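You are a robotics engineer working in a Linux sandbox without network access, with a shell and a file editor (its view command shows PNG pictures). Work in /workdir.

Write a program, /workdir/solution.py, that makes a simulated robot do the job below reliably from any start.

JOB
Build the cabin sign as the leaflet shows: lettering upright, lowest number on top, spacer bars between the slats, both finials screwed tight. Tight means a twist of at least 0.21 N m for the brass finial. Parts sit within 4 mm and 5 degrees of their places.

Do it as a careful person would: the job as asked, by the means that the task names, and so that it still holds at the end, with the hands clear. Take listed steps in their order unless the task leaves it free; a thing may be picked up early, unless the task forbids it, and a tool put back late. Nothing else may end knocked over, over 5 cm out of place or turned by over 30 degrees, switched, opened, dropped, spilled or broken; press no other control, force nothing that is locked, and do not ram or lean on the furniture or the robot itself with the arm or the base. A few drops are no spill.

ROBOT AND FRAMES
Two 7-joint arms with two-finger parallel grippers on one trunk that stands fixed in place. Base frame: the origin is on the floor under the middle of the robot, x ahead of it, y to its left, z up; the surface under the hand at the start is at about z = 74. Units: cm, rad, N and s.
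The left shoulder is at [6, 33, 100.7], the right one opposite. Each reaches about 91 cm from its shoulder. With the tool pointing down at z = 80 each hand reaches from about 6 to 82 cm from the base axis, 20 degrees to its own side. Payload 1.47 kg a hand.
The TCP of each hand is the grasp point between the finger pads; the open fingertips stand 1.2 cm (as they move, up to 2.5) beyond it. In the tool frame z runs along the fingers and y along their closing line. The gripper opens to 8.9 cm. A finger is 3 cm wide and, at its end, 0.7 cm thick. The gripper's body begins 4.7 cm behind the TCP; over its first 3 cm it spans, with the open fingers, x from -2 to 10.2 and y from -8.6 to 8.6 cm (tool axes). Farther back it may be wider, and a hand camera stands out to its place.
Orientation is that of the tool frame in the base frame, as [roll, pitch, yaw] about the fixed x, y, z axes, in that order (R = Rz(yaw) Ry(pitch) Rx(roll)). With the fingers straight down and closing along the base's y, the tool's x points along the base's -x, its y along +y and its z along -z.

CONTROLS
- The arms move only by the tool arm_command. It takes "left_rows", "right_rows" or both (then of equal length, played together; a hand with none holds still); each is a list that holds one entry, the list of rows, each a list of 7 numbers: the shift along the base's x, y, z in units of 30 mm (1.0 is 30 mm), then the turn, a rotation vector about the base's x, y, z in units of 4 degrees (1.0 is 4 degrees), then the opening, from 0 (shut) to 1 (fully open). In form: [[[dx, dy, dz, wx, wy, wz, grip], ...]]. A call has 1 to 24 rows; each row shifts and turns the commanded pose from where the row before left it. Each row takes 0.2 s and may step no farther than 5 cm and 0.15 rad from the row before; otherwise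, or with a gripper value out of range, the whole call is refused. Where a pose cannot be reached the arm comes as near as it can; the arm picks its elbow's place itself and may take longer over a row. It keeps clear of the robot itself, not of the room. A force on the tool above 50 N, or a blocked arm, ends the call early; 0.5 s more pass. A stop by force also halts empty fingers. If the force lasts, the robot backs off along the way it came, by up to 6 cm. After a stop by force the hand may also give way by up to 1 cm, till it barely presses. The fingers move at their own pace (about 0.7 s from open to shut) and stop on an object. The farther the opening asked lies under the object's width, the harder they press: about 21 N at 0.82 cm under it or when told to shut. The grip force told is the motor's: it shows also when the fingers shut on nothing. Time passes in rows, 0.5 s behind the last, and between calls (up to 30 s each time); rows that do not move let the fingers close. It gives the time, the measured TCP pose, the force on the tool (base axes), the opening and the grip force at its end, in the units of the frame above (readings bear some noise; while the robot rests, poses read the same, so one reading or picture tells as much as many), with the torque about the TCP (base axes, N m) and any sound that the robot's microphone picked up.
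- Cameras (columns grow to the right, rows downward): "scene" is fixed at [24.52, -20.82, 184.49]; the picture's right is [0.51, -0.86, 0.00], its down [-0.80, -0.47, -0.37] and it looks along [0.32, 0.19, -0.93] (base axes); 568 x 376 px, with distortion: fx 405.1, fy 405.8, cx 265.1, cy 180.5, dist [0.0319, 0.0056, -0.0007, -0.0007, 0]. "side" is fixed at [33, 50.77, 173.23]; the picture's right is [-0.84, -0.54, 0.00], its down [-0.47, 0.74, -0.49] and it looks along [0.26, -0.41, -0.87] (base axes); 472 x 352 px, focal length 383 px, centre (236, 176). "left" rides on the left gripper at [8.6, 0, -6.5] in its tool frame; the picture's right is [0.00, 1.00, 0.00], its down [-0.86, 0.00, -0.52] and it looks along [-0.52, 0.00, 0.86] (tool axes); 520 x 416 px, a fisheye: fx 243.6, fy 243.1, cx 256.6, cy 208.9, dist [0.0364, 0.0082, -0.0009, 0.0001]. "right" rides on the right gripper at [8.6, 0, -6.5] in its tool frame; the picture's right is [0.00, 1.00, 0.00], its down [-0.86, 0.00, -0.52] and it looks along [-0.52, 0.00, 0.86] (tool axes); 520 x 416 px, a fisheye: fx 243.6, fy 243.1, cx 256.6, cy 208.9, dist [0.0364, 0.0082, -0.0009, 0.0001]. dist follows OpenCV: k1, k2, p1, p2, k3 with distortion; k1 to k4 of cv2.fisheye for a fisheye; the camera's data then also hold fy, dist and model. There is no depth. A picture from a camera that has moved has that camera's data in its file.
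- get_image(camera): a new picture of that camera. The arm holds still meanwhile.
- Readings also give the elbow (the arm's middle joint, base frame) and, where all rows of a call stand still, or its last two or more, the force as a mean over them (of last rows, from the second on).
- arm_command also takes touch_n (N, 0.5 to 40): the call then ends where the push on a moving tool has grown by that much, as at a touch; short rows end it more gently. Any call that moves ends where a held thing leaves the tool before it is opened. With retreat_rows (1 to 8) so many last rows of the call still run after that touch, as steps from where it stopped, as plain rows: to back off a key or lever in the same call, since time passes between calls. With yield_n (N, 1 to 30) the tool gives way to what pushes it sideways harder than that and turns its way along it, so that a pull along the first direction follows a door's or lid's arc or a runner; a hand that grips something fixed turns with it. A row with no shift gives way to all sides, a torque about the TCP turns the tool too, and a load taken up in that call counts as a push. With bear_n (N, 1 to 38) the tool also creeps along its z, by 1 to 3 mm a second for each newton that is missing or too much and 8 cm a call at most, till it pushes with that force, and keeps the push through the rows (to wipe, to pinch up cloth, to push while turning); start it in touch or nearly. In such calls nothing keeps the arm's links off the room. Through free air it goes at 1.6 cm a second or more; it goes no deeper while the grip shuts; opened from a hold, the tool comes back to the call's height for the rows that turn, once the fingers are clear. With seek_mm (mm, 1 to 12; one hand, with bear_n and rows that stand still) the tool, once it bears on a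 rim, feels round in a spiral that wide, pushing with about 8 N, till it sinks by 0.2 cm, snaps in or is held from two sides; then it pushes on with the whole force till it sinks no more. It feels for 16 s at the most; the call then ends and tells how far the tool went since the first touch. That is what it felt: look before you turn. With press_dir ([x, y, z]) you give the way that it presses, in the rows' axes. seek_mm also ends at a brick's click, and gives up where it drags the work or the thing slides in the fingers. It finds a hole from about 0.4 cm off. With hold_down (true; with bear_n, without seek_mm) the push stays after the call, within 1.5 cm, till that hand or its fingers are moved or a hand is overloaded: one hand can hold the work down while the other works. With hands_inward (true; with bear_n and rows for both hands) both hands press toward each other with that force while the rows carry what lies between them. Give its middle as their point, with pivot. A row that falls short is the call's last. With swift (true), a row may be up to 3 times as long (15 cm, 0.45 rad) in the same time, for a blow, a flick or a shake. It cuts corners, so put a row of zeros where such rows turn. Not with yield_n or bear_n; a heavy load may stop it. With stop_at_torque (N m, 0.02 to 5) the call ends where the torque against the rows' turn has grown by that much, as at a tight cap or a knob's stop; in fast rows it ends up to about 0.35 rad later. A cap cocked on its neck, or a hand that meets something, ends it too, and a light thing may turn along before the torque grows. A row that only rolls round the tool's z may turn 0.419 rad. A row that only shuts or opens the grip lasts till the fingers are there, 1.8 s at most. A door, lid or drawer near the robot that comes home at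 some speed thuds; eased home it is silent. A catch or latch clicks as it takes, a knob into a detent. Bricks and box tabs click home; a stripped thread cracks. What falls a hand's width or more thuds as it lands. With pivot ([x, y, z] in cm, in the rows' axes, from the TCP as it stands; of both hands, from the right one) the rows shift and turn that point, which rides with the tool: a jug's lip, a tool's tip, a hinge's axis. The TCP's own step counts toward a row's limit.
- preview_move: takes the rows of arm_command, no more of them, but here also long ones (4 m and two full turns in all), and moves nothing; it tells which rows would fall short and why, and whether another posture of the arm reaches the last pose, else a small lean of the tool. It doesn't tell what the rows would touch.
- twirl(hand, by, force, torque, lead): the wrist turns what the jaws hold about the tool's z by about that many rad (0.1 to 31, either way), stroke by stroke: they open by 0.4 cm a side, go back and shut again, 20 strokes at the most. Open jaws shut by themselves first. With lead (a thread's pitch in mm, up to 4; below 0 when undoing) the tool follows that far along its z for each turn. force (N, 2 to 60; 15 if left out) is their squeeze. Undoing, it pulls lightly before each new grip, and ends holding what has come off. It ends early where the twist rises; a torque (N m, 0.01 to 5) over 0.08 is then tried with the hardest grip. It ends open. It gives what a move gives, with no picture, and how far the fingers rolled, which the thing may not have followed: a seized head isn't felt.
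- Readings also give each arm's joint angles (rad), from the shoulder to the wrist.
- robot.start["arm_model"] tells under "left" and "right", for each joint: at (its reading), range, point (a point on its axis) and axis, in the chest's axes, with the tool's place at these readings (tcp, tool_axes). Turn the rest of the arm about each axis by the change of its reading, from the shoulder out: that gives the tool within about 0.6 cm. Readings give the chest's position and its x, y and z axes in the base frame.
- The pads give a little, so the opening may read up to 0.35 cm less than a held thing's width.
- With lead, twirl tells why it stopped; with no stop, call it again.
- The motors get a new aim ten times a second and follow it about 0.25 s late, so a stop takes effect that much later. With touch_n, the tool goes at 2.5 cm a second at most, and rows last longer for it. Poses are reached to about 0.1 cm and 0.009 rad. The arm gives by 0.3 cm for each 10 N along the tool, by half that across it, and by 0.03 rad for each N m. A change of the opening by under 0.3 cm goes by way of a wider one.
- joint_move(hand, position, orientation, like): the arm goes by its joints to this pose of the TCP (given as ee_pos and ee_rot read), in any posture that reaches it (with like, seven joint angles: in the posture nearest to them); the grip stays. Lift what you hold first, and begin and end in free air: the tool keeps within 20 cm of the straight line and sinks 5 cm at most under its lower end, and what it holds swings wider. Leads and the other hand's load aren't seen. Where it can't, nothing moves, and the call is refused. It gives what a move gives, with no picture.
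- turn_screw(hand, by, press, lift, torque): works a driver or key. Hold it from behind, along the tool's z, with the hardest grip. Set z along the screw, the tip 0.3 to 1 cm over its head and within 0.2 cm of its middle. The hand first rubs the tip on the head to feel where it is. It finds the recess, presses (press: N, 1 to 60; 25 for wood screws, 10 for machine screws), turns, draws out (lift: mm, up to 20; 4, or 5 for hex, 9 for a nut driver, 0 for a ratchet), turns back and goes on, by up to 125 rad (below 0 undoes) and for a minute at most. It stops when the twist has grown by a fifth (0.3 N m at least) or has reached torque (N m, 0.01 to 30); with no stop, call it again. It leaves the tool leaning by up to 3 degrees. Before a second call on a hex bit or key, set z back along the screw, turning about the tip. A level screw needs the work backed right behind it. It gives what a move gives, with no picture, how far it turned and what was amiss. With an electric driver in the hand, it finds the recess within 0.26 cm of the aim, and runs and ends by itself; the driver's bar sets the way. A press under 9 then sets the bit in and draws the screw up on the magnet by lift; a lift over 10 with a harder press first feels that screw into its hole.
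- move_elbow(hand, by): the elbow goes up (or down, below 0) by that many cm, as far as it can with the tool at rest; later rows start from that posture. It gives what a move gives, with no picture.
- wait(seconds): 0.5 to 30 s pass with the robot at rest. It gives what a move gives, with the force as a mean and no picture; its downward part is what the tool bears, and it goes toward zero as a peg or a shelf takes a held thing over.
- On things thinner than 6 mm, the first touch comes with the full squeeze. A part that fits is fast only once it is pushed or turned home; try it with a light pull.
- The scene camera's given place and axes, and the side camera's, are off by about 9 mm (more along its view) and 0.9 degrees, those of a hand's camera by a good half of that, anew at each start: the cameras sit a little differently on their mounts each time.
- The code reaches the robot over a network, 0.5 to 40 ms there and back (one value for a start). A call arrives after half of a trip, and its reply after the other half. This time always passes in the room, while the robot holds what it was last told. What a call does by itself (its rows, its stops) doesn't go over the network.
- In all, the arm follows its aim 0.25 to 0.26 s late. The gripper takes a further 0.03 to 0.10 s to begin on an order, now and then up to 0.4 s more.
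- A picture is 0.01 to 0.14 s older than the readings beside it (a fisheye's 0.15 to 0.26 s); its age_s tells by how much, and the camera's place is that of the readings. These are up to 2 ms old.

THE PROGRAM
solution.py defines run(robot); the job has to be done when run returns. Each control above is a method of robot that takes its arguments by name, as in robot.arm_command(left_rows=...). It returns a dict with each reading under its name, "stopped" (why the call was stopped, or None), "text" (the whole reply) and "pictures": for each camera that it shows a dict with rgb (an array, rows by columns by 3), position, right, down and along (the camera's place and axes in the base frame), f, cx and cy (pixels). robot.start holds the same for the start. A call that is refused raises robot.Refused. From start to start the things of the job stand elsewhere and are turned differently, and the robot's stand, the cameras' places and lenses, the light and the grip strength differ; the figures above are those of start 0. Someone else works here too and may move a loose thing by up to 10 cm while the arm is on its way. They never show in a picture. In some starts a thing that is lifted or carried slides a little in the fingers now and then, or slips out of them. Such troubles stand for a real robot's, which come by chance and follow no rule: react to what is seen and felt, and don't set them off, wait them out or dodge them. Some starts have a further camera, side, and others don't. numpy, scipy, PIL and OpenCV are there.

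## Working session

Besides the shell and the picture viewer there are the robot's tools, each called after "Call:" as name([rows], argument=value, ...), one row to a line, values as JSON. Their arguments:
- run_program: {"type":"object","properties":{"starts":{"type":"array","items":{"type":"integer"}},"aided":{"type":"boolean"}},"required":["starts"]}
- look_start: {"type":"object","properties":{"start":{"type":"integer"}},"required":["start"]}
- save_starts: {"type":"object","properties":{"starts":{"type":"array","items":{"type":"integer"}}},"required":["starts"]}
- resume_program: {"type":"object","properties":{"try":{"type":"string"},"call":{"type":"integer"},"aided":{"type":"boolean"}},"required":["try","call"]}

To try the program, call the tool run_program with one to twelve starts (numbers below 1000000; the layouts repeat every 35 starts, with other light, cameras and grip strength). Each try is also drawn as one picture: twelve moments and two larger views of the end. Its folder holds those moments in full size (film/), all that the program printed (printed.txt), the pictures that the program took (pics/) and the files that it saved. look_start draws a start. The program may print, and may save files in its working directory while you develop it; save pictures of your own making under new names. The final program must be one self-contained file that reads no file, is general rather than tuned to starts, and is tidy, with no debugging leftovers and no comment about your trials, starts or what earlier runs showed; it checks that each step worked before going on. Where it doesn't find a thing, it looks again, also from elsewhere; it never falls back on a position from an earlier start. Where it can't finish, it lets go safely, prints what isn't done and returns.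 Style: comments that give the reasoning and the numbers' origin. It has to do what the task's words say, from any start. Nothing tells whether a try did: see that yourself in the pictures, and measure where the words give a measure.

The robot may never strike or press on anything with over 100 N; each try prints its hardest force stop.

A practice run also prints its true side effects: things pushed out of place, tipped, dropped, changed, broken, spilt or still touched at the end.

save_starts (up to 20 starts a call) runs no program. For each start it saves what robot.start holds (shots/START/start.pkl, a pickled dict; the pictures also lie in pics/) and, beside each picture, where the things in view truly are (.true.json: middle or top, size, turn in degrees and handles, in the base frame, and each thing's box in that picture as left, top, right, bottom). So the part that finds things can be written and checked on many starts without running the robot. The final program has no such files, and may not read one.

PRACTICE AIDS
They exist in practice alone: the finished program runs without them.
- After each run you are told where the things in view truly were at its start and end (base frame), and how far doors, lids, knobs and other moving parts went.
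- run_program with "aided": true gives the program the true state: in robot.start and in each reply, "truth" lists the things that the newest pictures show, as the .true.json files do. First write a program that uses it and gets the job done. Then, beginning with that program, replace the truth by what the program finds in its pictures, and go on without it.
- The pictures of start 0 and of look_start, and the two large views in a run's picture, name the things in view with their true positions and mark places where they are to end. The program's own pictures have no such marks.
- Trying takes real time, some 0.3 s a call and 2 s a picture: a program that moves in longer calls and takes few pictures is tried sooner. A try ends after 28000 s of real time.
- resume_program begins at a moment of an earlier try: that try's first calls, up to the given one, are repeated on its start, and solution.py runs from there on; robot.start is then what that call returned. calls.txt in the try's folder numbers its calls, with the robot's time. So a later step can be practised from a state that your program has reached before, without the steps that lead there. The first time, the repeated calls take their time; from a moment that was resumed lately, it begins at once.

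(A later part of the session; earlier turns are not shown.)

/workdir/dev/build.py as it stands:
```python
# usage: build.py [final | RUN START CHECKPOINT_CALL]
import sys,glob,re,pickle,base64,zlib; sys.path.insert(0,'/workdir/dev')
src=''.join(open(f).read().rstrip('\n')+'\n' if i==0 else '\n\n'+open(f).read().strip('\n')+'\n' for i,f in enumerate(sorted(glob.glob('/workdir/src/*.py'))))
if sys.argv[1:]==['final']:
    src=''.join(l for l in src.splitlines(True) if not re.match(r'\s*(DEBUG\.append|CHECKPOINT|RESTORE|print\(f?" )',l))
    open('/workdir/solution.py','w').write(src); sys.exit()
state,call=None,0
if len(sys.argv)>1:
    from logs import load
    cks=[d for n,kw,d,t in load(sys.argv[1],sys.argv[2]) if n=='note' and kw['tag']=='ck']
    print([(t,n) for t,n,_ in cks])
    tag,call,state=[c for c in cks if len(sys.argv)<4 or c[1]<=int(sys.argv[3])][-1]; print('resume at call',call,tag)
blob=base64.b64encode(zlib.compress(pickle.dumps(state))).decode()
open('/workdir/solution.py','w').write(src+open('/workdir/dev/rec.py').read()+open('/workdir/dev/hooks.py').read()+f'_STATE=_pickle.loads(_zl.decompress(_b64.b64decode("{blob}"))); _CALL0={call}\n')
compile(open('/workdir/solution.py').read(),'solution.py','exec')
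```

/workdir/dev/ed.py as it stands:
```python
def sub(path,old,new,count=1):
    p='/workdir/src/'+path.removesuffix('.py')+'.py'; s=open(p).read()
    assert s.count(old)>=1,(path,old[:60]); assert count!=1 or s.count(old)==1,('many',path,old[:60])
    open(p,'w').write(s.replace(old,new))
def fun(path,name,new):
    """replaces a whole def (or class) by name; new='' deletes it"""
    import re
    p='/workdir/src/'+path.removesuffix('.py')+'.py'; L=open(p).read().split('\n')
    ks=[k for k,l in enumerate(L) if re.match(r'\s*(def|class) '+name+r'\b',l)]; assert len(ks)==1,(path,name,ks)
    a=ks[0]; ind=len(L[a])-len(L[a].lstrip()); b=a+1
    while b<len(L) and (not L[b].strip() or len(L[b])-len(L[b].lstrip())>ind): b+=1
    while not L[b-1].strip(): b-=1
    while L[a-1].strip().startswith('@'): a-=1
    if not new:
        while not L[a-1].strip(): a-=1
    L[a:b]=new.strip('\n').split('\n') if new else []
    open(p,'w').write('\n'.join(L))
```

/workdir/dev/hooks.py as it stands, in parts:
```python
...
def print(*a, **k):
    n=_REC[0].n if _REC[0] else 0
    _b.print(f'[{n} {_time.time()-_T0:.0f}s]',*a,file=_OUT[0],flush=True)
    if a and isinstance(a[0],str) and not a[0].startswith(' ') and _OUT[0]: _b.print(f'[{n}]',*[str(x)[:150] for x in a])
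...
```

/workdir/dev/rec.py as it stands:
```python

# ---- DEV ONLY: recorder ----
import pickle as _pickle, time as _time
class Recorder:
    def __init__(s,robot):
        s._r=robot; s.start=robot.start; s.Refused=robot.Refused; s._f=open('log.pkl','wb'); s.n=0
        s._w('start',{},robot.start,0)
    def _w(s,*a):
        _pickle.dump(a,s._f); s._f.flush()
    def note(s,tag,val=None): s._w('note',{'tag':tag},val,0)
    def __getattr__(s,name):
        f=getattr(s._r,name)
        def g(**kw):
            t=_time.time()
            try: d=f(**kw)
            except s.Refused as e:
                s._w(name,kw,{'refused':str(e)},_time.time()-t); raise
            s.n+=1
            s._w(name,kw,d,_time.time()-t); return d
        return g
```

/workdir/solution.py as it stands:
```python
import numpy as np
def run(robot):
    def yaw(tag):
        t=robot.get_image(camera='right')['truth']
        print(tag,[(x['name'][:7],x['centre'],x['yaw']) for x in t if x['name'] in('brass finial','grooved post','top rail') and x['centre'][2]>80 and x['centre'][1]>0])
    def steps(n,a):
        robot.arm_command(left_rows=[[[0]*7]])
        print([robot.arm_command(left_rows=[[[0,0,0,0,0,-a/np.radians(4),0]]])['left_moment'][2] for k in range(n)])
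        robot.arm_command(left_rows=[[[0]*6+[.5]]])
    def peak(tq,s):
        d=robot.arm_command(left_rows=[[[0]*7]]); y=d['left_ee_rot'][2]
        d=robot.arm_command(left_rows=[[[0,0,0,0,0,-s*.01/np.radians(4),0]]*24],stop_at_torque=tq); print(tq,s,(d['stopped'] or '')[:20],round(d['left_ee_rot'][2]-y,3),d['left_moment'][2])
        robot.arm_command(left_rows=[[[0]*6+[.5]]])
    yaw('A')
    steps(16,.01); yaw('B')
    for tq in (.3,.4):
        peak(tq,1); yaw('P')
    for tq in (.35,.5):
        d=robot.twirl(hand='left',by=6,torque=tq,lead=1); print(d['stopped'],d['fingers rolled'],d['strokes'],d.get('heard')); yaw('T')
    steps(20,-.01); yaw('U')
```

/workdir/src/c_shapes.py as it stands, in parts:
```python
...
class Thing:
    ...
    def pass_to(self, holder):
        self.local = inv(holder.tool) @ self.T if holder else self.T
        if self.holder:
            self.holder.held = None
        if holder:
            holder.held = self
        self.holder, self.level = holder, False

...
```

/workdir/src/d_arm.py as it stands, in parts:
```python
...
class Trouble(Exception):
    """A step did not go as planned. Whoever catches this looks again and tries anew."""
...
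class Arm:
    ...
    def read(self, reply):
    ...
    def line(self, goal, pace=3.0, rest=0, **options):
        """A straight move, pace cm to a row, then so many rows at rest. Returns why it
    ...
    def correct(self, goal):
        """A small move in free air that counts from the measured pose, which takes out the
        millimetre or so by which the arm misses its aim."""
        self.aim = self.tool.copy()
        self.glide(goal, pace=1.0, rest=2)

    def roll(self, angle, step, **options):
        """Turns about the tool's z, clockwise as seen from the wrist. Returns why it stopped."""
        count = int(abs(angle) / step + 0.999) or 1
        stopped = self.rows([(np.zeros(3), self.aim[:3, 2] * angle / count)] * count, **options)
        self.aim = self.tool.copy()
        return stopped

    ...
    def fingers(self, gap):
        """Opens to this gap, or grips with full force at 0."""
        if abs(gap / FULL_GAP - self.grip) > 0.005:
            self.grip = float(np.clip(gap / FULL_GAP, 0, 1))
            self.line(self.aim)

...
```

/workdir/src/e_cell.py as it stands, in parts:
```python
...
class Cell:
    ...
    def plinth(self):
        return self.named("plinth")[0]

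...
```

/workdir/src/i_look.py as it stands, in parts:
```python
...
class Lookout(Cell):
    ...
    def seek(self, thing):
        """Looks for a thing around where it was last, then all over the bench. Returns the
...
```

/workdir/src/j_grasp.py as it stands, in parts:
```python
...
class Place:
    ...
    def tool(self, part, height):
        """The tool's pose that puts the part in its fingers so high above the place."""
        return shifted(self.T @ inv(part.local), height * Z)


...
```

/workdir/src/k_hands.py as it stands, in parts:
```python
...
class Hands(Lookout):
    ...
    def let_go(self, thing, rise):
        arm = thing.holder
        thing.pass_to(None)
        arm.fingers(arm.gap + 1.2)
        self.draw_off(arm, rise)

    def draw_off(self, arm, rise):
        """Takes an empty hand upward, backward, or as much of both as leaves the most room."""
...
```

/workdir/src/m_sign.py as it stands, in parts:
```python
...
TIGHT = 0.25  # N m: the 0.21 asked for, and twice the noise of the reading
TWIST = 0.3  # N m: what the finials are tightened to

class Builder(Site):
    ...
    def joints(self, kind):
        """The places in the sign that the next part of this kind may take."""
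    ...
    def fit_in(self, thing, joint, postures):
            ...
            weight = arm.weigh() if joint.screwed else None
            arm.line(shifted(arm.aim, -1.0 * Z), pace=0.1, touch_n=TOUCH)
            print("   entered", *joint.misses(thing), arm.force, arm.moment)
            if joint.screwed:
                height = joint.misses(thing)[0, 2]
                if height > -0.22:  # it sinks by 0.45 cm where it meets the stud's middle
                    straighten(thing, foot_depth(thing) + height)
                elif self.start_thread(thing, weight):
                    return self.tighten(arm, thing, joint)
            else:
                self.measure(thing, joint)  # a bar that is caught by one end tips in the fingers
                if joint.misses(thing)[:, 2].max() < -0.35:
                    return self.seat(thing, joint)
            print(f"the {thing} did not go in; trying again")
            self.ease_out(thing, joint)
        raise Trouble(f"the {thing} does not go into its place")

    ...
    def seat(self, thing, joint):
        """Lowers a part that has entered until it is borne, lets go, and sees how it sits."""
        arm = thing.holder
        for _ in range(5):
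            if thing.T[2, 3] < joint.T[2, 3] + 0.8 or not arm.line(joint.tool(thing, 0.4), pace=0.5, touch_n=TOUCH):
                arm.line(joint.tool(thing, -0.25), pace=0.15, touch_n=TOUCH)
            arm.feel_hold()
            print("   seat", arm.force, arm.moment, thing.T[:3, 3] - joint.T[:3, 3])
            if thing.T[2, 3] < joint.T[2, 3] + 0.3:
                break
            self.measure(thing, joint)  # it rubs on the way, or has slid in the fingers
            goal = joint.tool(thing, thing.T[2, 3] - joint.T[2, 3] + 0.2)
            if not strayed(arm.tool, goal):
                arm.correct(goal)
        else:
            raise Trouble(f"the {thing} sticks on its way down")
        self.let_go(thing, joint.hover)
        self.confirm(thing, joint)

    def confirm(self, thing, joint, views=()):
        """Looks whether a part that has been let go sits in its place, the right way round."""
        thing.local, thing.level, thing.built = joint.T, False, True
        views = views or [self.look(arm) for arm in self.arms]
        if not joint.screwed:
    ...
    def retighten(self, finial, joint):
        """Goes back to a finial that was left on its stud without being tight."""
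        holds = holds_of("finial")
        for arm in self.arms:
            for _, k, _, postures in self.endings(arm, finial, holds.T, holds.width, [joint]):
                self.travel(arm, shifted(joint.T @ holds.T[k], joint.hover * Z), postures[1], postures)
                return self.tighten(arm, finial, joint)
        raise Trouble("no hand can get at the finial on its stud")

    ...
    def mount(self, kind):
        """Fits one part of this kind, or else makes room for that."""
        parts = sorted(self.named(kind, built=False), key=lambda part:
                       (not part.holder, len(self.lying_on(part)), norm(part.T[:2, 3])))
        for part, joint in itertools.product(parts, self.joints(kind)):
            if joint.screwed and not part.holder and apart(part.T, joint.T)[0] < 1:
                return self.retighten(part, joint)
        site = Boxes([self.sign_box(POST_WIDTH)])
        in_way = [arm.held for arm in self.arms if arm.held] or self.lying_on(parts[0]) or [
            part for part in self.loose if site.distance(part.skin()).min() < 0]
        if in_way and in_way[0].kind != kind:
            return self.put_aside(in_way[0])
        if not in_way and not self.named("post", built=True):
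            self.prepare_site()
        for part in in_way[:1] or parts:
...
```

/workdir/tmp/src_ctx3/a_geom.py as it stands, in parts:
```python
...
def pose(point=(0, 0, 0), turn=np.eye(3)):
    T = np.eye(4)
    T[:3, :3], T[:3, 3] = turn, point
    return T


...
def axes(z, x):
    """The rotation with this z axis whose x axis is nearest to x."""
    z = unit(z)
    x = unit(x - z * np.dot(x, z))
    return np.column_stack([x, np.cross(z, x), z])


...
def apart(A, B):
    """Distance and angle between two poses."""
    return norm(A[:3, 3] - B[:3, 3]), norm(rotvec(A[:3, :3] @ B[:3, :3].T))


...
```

```bash
cd /workdir && cat src/h_find.py
```

```text
# --------------------------------------------------------------------------------------
# Finding a thing from nothing: by its colour in several pictures, then by its edges.
# --------------------------------------------------------------------------------------
RANDOM = np.random.default_rng(0)
# A board is covered by what lies on it, so it is sought as all of these together.
COVERED = {"slat board": ("board", "pine", "red", "green", "blue"),
           "spacer board": ("board", "pine", "cream", "brass")}
HEAVY = ("plinth", *COVERED)  # these always lie flat on the table


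class Hull:
    """Tells how likely points in space are inside something of a colour: such points have
    that colour in every picture. Pixels that show known things of the colour don't count."""

    def __init__(self, kind, views, known):
        colours = COVERED.get(kind, [SHAPES[kind].colour])
        alike = [thing for thing in known if kind in COVERED or thing.shape.colour in colours]
        self.views, self.maps = views, []
        for view in views:
            fresh = (view.free > 60) & (view.depth(view.boxes(alike, 0.3)) > 500)
            fresh = cv2.resize(fresh.astype(np.float32), view.camera.size)
            chance = sum(view.chance[colour] for colour in colours)
            if kind in SLATS:  # with its cream lettering
                chance += view.chance["cream"] * np.minimum(4 * cv2.blur(chance, (15, 15)), 1)
            self.maps.append(np.dstack([fresh * chance, fresh]))

    def __call__(self, points):
        total = sum(sample(both, view.project(points)) for view, both in zip(self.views, self.maps))
        return (total[..., 0] / np.maximum(total[..., 1] + 0.2, 2)) ** 2

    def seeds(self, heights, allowed, radius):
        """Likely points on the rays of pixels of the colour, at these heights, but for those
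        amid a patch wider than the radius."""
        points = []
        for view, both in zip(self.views, self.maps):
            rays = view.camera.rays @ view.T[:3, :3].T
            rays = rays[(cv2.resize(both[..., 0], view.free.shape[::-1]) > 0.5) & (rays[..., 2] < -0.2)]
            if len(rays):
                rays = RANDOM.choice(rays, len(heights))
                points += list(view.eye + rays * ((heights - view.eye[2]) / rays[:, 2])[:, None])
        points = np.reshape(points, (-1, 3))
        points = points[allowed(points)]
        points = points[self(points) > 0.3]
        around = radius * np.array([heading(k * np.pi / 3) for k in range(6)])
        return points[self(points) - self(points[:, None] + around).mean(1) > 0.25]


def probes(kind):
    """For a thing lying along x: points inside it, beside it and beyond its ends."""
    length, width = np.sort(SHAPES[kind].half)[:0:-1]
    if kind in SLATS:
        width = 1.2  # between standing and lying flat
    xs = np.linspace(-1, 1, 11) * max(length - 0.5, 0.5)
    rows = np.linspace(-1, 1, 3) * (width - 0.8) if width > 1.5 else [0]
    return (np.array([(x, y, 0) for x in xs for y in rows]),
            np.array([(x, side * (width + 1.3), 0) for x in xs[1::2] for side in (-1, 1)]),
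            np.array([(end * (length + 1.2), y, 0) for end in (-1, 1) for y in rows]))


def candidates(kind, hull, allowed, count):
    """The best few places for a thing, as poses with x along it: lines through pairs of
    likely points, bred for a few generations."""
    flat = kind in HEAVY
    half = np.sort(SHAPES[kind].half)
    lowest = TABLE_Z + half[0]
    seeds = hull.seeds(lowest + (0 if flat else 22) * RANDOM.random(2500) ** 3, allowed, half[1] + 3)
    if len(seeds) < 2:
        return []
    a, b = RANDOM.choice(seeds, 80000), RANDOM.choice(seeds, 80000)
    fitting = np.flatnonzero((norm(a - b) > 0.8 * half[2]) & (norm(a - b) < 2 * half[2]))[:2500]
    lines = np.stack([(a + b) / 2, unit(a - b)], 1)[fitting]
    inside, beside, beyond = probes(kind)
    spots = np.vstack([inside, beside, beyond])
    worth = np.concatenate([np.full(len(group), share / len(group))
                            for group, share in ((inside, 1), (beside, -0.8), (beyond, -0.25))])
    for spread in (1.5, 1.2, 0.9, 0.6, 0.4, 0.25, 0.15, 0):
        middle, along = lines[:, None, 0], lines[:, None, 1]
        across = unit(np.cross(Z + 0.01 * X, along))
        score = hull(middle + spots[:, :1] * along + spots[:, 1:2] * across) @ worth
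        score -= np.maximum(lowest - 0.3 - middle[:, 0, 2] + half[2] * np.abs(along[:, 0, 2]), 0)
        best = []
        while len(best) < (3 * count if spread > 0.5 else count) and score.max(initial=-1) > 0.1:
            best.append(lines[score.argmax()])
            off = lines[:, 0] - best[-1][0]
            score[(norm(np.cross(off, best[-1][1])) < half[1] + 0.7) & (norm(off) < half[2] / 2 + 2)
                  & (half[2] * norm(np.cross(lines[:, 1], best[-1][1])) < 4)] = -1
        if not best or not spread:
            return [pose(middle, axes(np.cross(along, np.cross(Z + 0.01 * X, along)), along))
                    for middle, along in best]
        noise = RANDOM.normal(0, spread, (len(best), 30, 2, 3)) * [1, 1, 0 if flat else 0.7]
        noise[:, 0], noise[:, :, 1] = 0, noise[:, :, 1] / half[2]
        noise *= RANDOM.random((len(best), 30, 2, 1))
        lines = np.array(best)[:, None] + noise
        lines[:, 1:, 0] += lines[:, 1:, 1] * RANDOM.normal(0, spread, (len(best), 29, 1))
        lines = lines.reshape(-1, 2, 3)
        lines[:, 1] = unit(lines[:, 1])


def attitudes(kind, T):
    """The ways in which a thing may lie along a candidate's line."""
    def turned(*vectors):
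        return [T @ pose(turn=rot(np.multiply(vector, DEG))) for vector in vectors]

    if kind == "post":
        return [U @ pose(end * 0.5 * X, rot(end * 90 * DEG * Y))
                for U in turned(0 * X, 30 * X, 60 * X) for end in (-1, 1)]
    if kind == "finial":
        return [pose(T[:3, 3])] + [pose(T[:3, 3], axes(heading(k * np.pi / 4), Z)) for k in range(8)]
    if kind in SLATS:
        return turned(0 * X, 90 * X, 60 * X, 120 * X)
    return turned(*{"plinth": [0 * X], "spacer": [0 * X], "rail": [0 * X, 25 * X, -25 * X, 90 * X]}
                  .get(kind, [0 * Z, 180 * Z]))


def colouring(thing, views):
    """How well the tops of a board's pine pieces have their colour."""
    spots = carry(thing.T, [middle + half * (0, y, 1) for middle, half, _ in thing.shape.boxes[1:]
                            for y in np.linspace(-0.9, 0.9, 13)])
    return np.mean([sample(view.chance["pine"], view.project(spots)) for view in views])


def best_views(T, views, count=4):
    spots = carry(T, 6 * CORNERS)
    return sorted(views, key=lambda view: -view.sees(spots)[1].mean() / norm(view.eye - T[:3, 3]))[:count]


def footing(thing, known):
    """The gap between a thing and what is nearest to it; below 0 it has sunk in."""
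    points = thing.skin(step=0.6)
    boxes = Boxes([box for other in known for box in other.boxes()])
    return min(points[:, 2].min() - TABLE_Z, boxes.distance(points).min())


def balanced(thing, known):
    """Whether a level thing is borne on all sides of its middle."""
    points = thing.skin(step=0.6)
    gaps = Boxes([box for other in known for box in other.boxes()]).distance(points)
    borne = (np.minimum(gaps, points[:, 2] - TABLE_Z) < 0.1) & (points[:, 2] < points[:, 2].min() + 0.1)
    feet = carry(inv(thing.T), points[borne])[:, np.abs(thing.T[2, :3]) < 0.5]
    return (feet > -0.3).any(0).all() and (feet < 0.3).any(0).all()


def laid_level(thing, known):
    """A copy of a thing that rests level on the nearest surface that can bear it, or None."""
    R = thing.T[:3, :3]
    k = np.abs(R[2]).argmax()
    tilt = np.cross(R[:, k] * np.sign(R[2, k]), Z)
    if norm(tilt) > 0.45 or (thing.kind == "finial" and R[2, 2] < 0.7):
        return None
    copy = Thing(thing.kind, pose(thing.T[:3, 3], rot(unit(tilt) * np.arcsin(norm(tilt))) @ R))
    copy.level, start, bottom = True, copy.T, copy.skin()[:, 2].min()
    tops = {round(T[2, 3] + np.abs(T[2, :3]) @ half, 2) for other in known
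            for T, half in other.boxes() if other.level and thing.kind not in HEAVY}
    for top in sorted({TABLE_Z, *tops}, key=lambda z: abs(z - bottom)):
        copy.local = shifted(start, (top - bottom) * Z)
        if thing.kind in HEAVY or (abs(top - bottom) < 1.5 and footing(copy, known) > -0.2
                                   and balanced(copy, known)):
            return copy
    return None


def trial(kind, T, views, known):
    """Fits a thing from a first guess, freely and resting level. Returns the better outcome:
    its merit and the thing."""
    thing, outcomes = Thing(kind, T), []
    if kind not in HEAVY:
        fit([thing], views, known, (7, 4, 2.5))
        gap = footing(thing, known)
        # Things neither sink nor hover, and seldom lean.
        doubt = 0.08 + 0.5 * max(-0.3 - gap, 0) + 0.1 * np.clip(gap - 0.3, 0, 1)
        outcomes.append((support(thing, views, known) - doubt, thing))
    thing = laid_level(thing, known)
    if thing:
        fit([thing], views, known, (7, 4, 2.5) if kind in HEAVY else (4, 2.5))
        pine = colouring(thing, views) / 2 if kind in COVERED else 0
        outcomes.append((support(thing, views, known) + pine, thing))
    return max(outcomes, key=operator.itemgetter(0))


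def find(kind, views, known, allowed, least=0.3):
    """The best supported thing of a kind among the places allowed, or None."""
    tried = [(least, None)]
    for T in candidates(kind, Hull(kind, views, known), allowed, 4):
        tried += [trial(kind, U, best_views(T, views), known) for U in attitudes(kind, T)]
        merit, thing = max(tried, key=operator.itemgetter(0))
        if merit > 0.6:
            break
    # A fit may have caught on a wrong edge; it is shaken a few times unless it is plainly right.
    for _ in range(14):
        merit, thing = max(tried, key=operator.itemgetter(0))
        if thing is None or merit > 0.72:
            break
        half = thing.shape.half
        shake = RANDOM.normal(0, np.r_[0.4 + 0.1 * half, 1.0 / norm(half * (1 - np.eye(3)))])
        shake *= stiffness(thing) < 1e3
        tried.append(trial(kind, thing.T @ pose(shake[:3], rot(shake[3:])), best_views(thing.T, views), known))
    DEBUG.append((kind, np.round([m for m, _ in tried], 2)))
    return max(tried, key=operator.itemgetter(0))[1]


def face_samples(view, thing, points, normal, known, image):
    """An image's values at points on one face of a thing, and for each a weight: 0 where it is
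    hidden, and the more the more squarely and closely the face is seen."""
    T = view.place_of(thing)
    spots = carry(T, points + 0.05 * normal).reshape(-1, 3)
    uv, shown = view.sees(spots)
    shown &= view.boxes({thing, *known}).meet(view.eye, spots - view.eye) > 1
    facing = np.maximum(unit(view.eye - spots) @ T[:3, :3] @ normal - 0.3, 0)
    weight = shown * facing * 40 / np.maximum(norm(view.eye - spots), 20)
    return sample(image, uv).reshape(points.shape[:-1]), weight.reshape(points.shape[:-1])


def groove_signs(post, views, known):
    """For the post's four faces: how much darker the middle strip is than the two beside it
    (as a logarithm), and how well the face has been seen."""
    darker, seen = np.zeros(4), np.zeros(4)
    strips = np.array([-1.3, -1.0, -0.45, -0.15, 0.15, 0.45, 1.0, 1.3])
    points = np.array([[(POST_WIDTH / 2, y, z) for y in strips] for z in np.linspace(-8, 8, 17)])
    for view, k in itertools.product(views, range(4)):
        turn = rot(k * 90 * DEG * Z)
        light, weight = face_samples(view, post, points @ turn.T, turn[:, 0], known, view.brightness)
        weight = weight.min(1) / len(points)
        darker[k] += weight @ (np.minimum(light[:, :2].mean(1), light[:, 6:].mean(1)) - light[:, 2:6].mean(1))
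        seen[k] += weight.sum()
    return darker / (seen + 0.01), seen


@functools.lru_cache(None)
def lettering(kind):
    """About how the middle 22 by 3 cm of a slat's face look, at 10 pixels to the cm."""
    face = np.zeros((31, 221), np.float32)
    number, name, name_to = SLATS[kind]
    for word, *ends in ((number, NUMBER_FROM, NUMBER_TO), (name, NAME_FROM, name_to)):
        ink = np.zeros((100, 500), np.uint8)
        cv2.putText(ink, word, (10, 80), cv2.FONT_HERSHEY_TRIPLEX, 2, 255, 4)
        x, y, width, height = cv2.boundingRect(ink)
        left, right = (round(110 + 10 * end) for end in ends)
        face[3:26, left:right] = cv2.resize(ink[y:y + height, x:x + width], (right - left, 23),
                                            interpolation=cv2.INTER_AREA)
    return blur(face, 1.5) - blur(face, 12)


def text_sense(slat, views, known):
    """How much better a slat's faces correlate with its lettering upright than upside down.
    That is 0.2 to 0.5 the one way or the other wherever enough of a face shows."""
    z, x = np.mgrid[1.5:-1.5:31j, -11:11:221j]
    points, text = np.dstack([x, np.full_like(x, -SLAT[1] / 2), z]), lettering(slat.kind)
    better = seen = 0.0
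    for view, side in itertools.product(views, (1, -1)):
        light, weight = face_samples(view, slat, points * [side, side, 1], -side * Y, known, view.brightness)
        if (weight[5:25] > 0).mean() > 0.4:
            light = np.clip(light - blur(light * weight, 12) / (blur(weight, 12) + 1e-6), -1, 1)
            upright, upturned = (cv2.matchTemplate(np.float32(light * weight), way[3:-3, 6:-6], cv2.TM_CCORR).max()
                                 for way in (text, np.flip(text)))
            scale = np.sqrt((light ** 2 * weight).sum() * (text ** 2 * weight).sum()) + 1e-6
            better += weight.mean() * (upright - upturned) / scale
            seen += weight.mean()
    return better / (seen + 0.03)


def orient(thing, views, known):
    """Settles what an outline leaves open: a post's grooved face and a slat's upper edge.
    Returns whether the pictures show it. Grooves measure 0.14 or more, plain faces under 0.03."""
    if thing.kind == "post":
        darker, seen = groove_signs(thing, views, known)
        evidence = (darker - 0.08) * np.minimum(seen, 0.2) + [1e-4, 0, 0, 0]
        if not thing.sure or evidence.max() > max(evidence[0], 0) + 0.008 or evidence[0] < -0.008:
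            thing.local = thing.local @ pose(turn=rot(evidence.argmax() * 90 * DEG * Z))
        DEBUG.append(("groove", darker, seen))
        return evidence.max() > 0.008 or (evidence < -0.008).sum() == 3
    if thing.kind in SLATS:
        sense = text_sense(thing, views, known)
        DEBUG.append(("text", sense))
        if sense < (-0.25 if thing.sure else -0.12):
            thing.local = thing.local @ pose(turn=rot(np.pi * X))
        return abs(sense) > 0.12
    return True


def track(thing, views, known):
    """Fits a thing anew from where it is believed to be. Returns whether it is there."""
    def judged(T, reaches=(), handicap=0):
        """The evidence for a pose, the pose, and the mean marks of all edges and of the ends.
        Chance edges get marks of about 0.2."""
        thing.local = T
        if reaches:
            fit([thing], views, known, reaches)
        marks, _, at_end = edge_marks(thing, views, known)
        return ((marks - 0.2).sum() - handicap, thing.local, marks.sum() / (len(marks) + 4),
                (marks[at_end].sum() + 1) / (at_end.sum() + 2))

    before, evidence = thing.local, operator.itemgetter(0)
    best = judged(before, (4, 2.5, 1.5))
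    DEBUG.append(("track", thing.kind, np.round([best[0], *best[2:]], 2)))
    if min(best[2:]) < 0.5:
        best = max(best, judged(before, (14, 9, 5, 2.5, 1.5), 3), key=evidence)
    if best[3] < 0.25 and not thing.built and thing.kind != "finial":
        # The sides of a bar fit just as well when it has been moved along its length.
        slid = max((judged(best[1] @ pose(s * thing.shape.long_axis), (4,))
                    for s in np.linspace(-10, 10, 26)), key=evidence)
        best = max(best, judged(slid[1], (2.5, 1.5), 6), key=evidence)
    DEBUG.append(("   ->", np.round([best[0], *best[2:]], 2), np.round(apart(before, best[1]), 3)))
    thing.local = best[1] if best[2] > 0.3 else before
    return best[2] > 0.3


def spot_stud(stud, views):
    """Moves a stud, by 1 cm at most, to where the pictures show a grey strip on the wood."""
    moves = np.mgrid[-1:1:26j, -1:1:26j, :1].reshape(3, -1).T
    score = -0.5 * norm(moves)
    for view in views:
        side = 0.55 * unit(np.cross(Z, view.eye - stud.T[:3, 3]))
        for down, (aside, worth) in itertools.product((0.1, 0.6), ((0, 2), (side, -1), (-side, -1))):
            uv, shown = view.sees(stud.T[:3, 3] + moves + aside - down * Z)
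            score += worth * sample(view.chance["steel"], uv) * (shown.mean() > 0.5)
    stud.local = shifted(stud.T, moves[score.argmax()])
```

```bash
cd /workdir && cat > tmp/e1.py <<'EOF'
import sys; sys.path.insert(0,'/workdir/dev')
from ed import *
fun('m_sign','tighten','''
    def tighten(self, arm, finial):
        """Runs a started finial down until it is tight, with its post held plumb: the mortise
        lets the post's top lean by 0.7 cm, and the finial would clamp it like that."""
        joint = min(self.joints("finial"), key=lambda joint: apart(joint.T, finial.T))
        height, down = joint.T[2, 3] + 1.0, axes(-Z, arm.tool[:3, 0])
        # The finial is taken anew by its middle, so that the wrist turns about the stud.
        finial.pass_to(None)
        arm.fingers(2 * BALL_RADIUS + 1.6)
        arm.correct(pose((*finial.T[:2, 3], height), down))
        arm.fingers(0)
        stopped = arm.line(pose((*joint.T[:2, 3], height), down), pace=0.1, touch_n=2 * TOUCH)
        print("   plumb", stopped, finial.T[:3, 3] - joint.T[:3, 3], arm.tool[:3, 3] - joint.T[:3, 3], arm.force)
        for _ in range(6):  # a call gives two and a half turns, and the thread takes about six
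            reply = arm.call("twirl", hand=arm.side, by=31, torque=TWIST, lead=PITCH)
            print("   twirl", reply["stopped"], reply.get("fingers rolled"), reply.get("heard"), arm.tool[:3, 3] - joint.T[:3, 3])
            if reply["stopped"]:
                break
        arm.aim, arm.grip = arm.tool.copy(), arm.gap / FULL_GAP
        tight = "torque asked" in str(reply["stopped"])
        if not tight:  # a weak grip may slip before that, so the wrist tries the twist needed
            arm.fingers(0)
            tight = arm.roll(0.2, 0.01, stop_at_torque=TIGHT)
            print("   twist", tight, arm.moment)
        arm.fingers(2 * BALL_RADIUS + 1.6)
        self.draw_off(arm, 4.0)
        if not tight:
            raise Trouble(f"the finial does not hold a twist of {TIGHT} N m")
        self.confirm(finial, joint)
''')
sub('m_sign','return self.tighten(arm, thing, joint)','return self.tighten(arm, thing)')
sub('m_sign','return self.tighten(arm, finial, joint)','return self.tighten(arm, finial)')
sub('m_sign','TWIST = 0.3  # N m: what the finials are tightened to','TWIST = 0.33  # N m: what the finials are tightened to; the pads slip on the ball at about 0.4')
sub('m_sign','apart(part.T, joint.T)[0] < 1:\n                return self.retighten','apart(part.T, joint.T)[0] < 1.5:\n                return self.retighten')
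sub('m_sign','''        self.let_go(thing, joint.hover)
        self.confirm(thing, joint)
''','''        self.let_go(thing, joint.hover)
        self.confirm(thing, joint)
        if thing.kind == "rail":  # plumb is reckoned from the plinth, which may have crept
            print("   plinth was", self.plinth.T[:3, 3], self.plinth.T[:2, 0] * 100)
            self.seek(self.plinth)
            print("   plinth is", self.plinth.T[:3, 3], self.plinth.T[:2, 0] * 100)
''')
EOF
python tmp/e1.py && python dev/build.py && python -c "import ast;ast.parse(open('solution.py').read())" && wc solution.py
```

```text
  2667  17128 137224 solution.py
```

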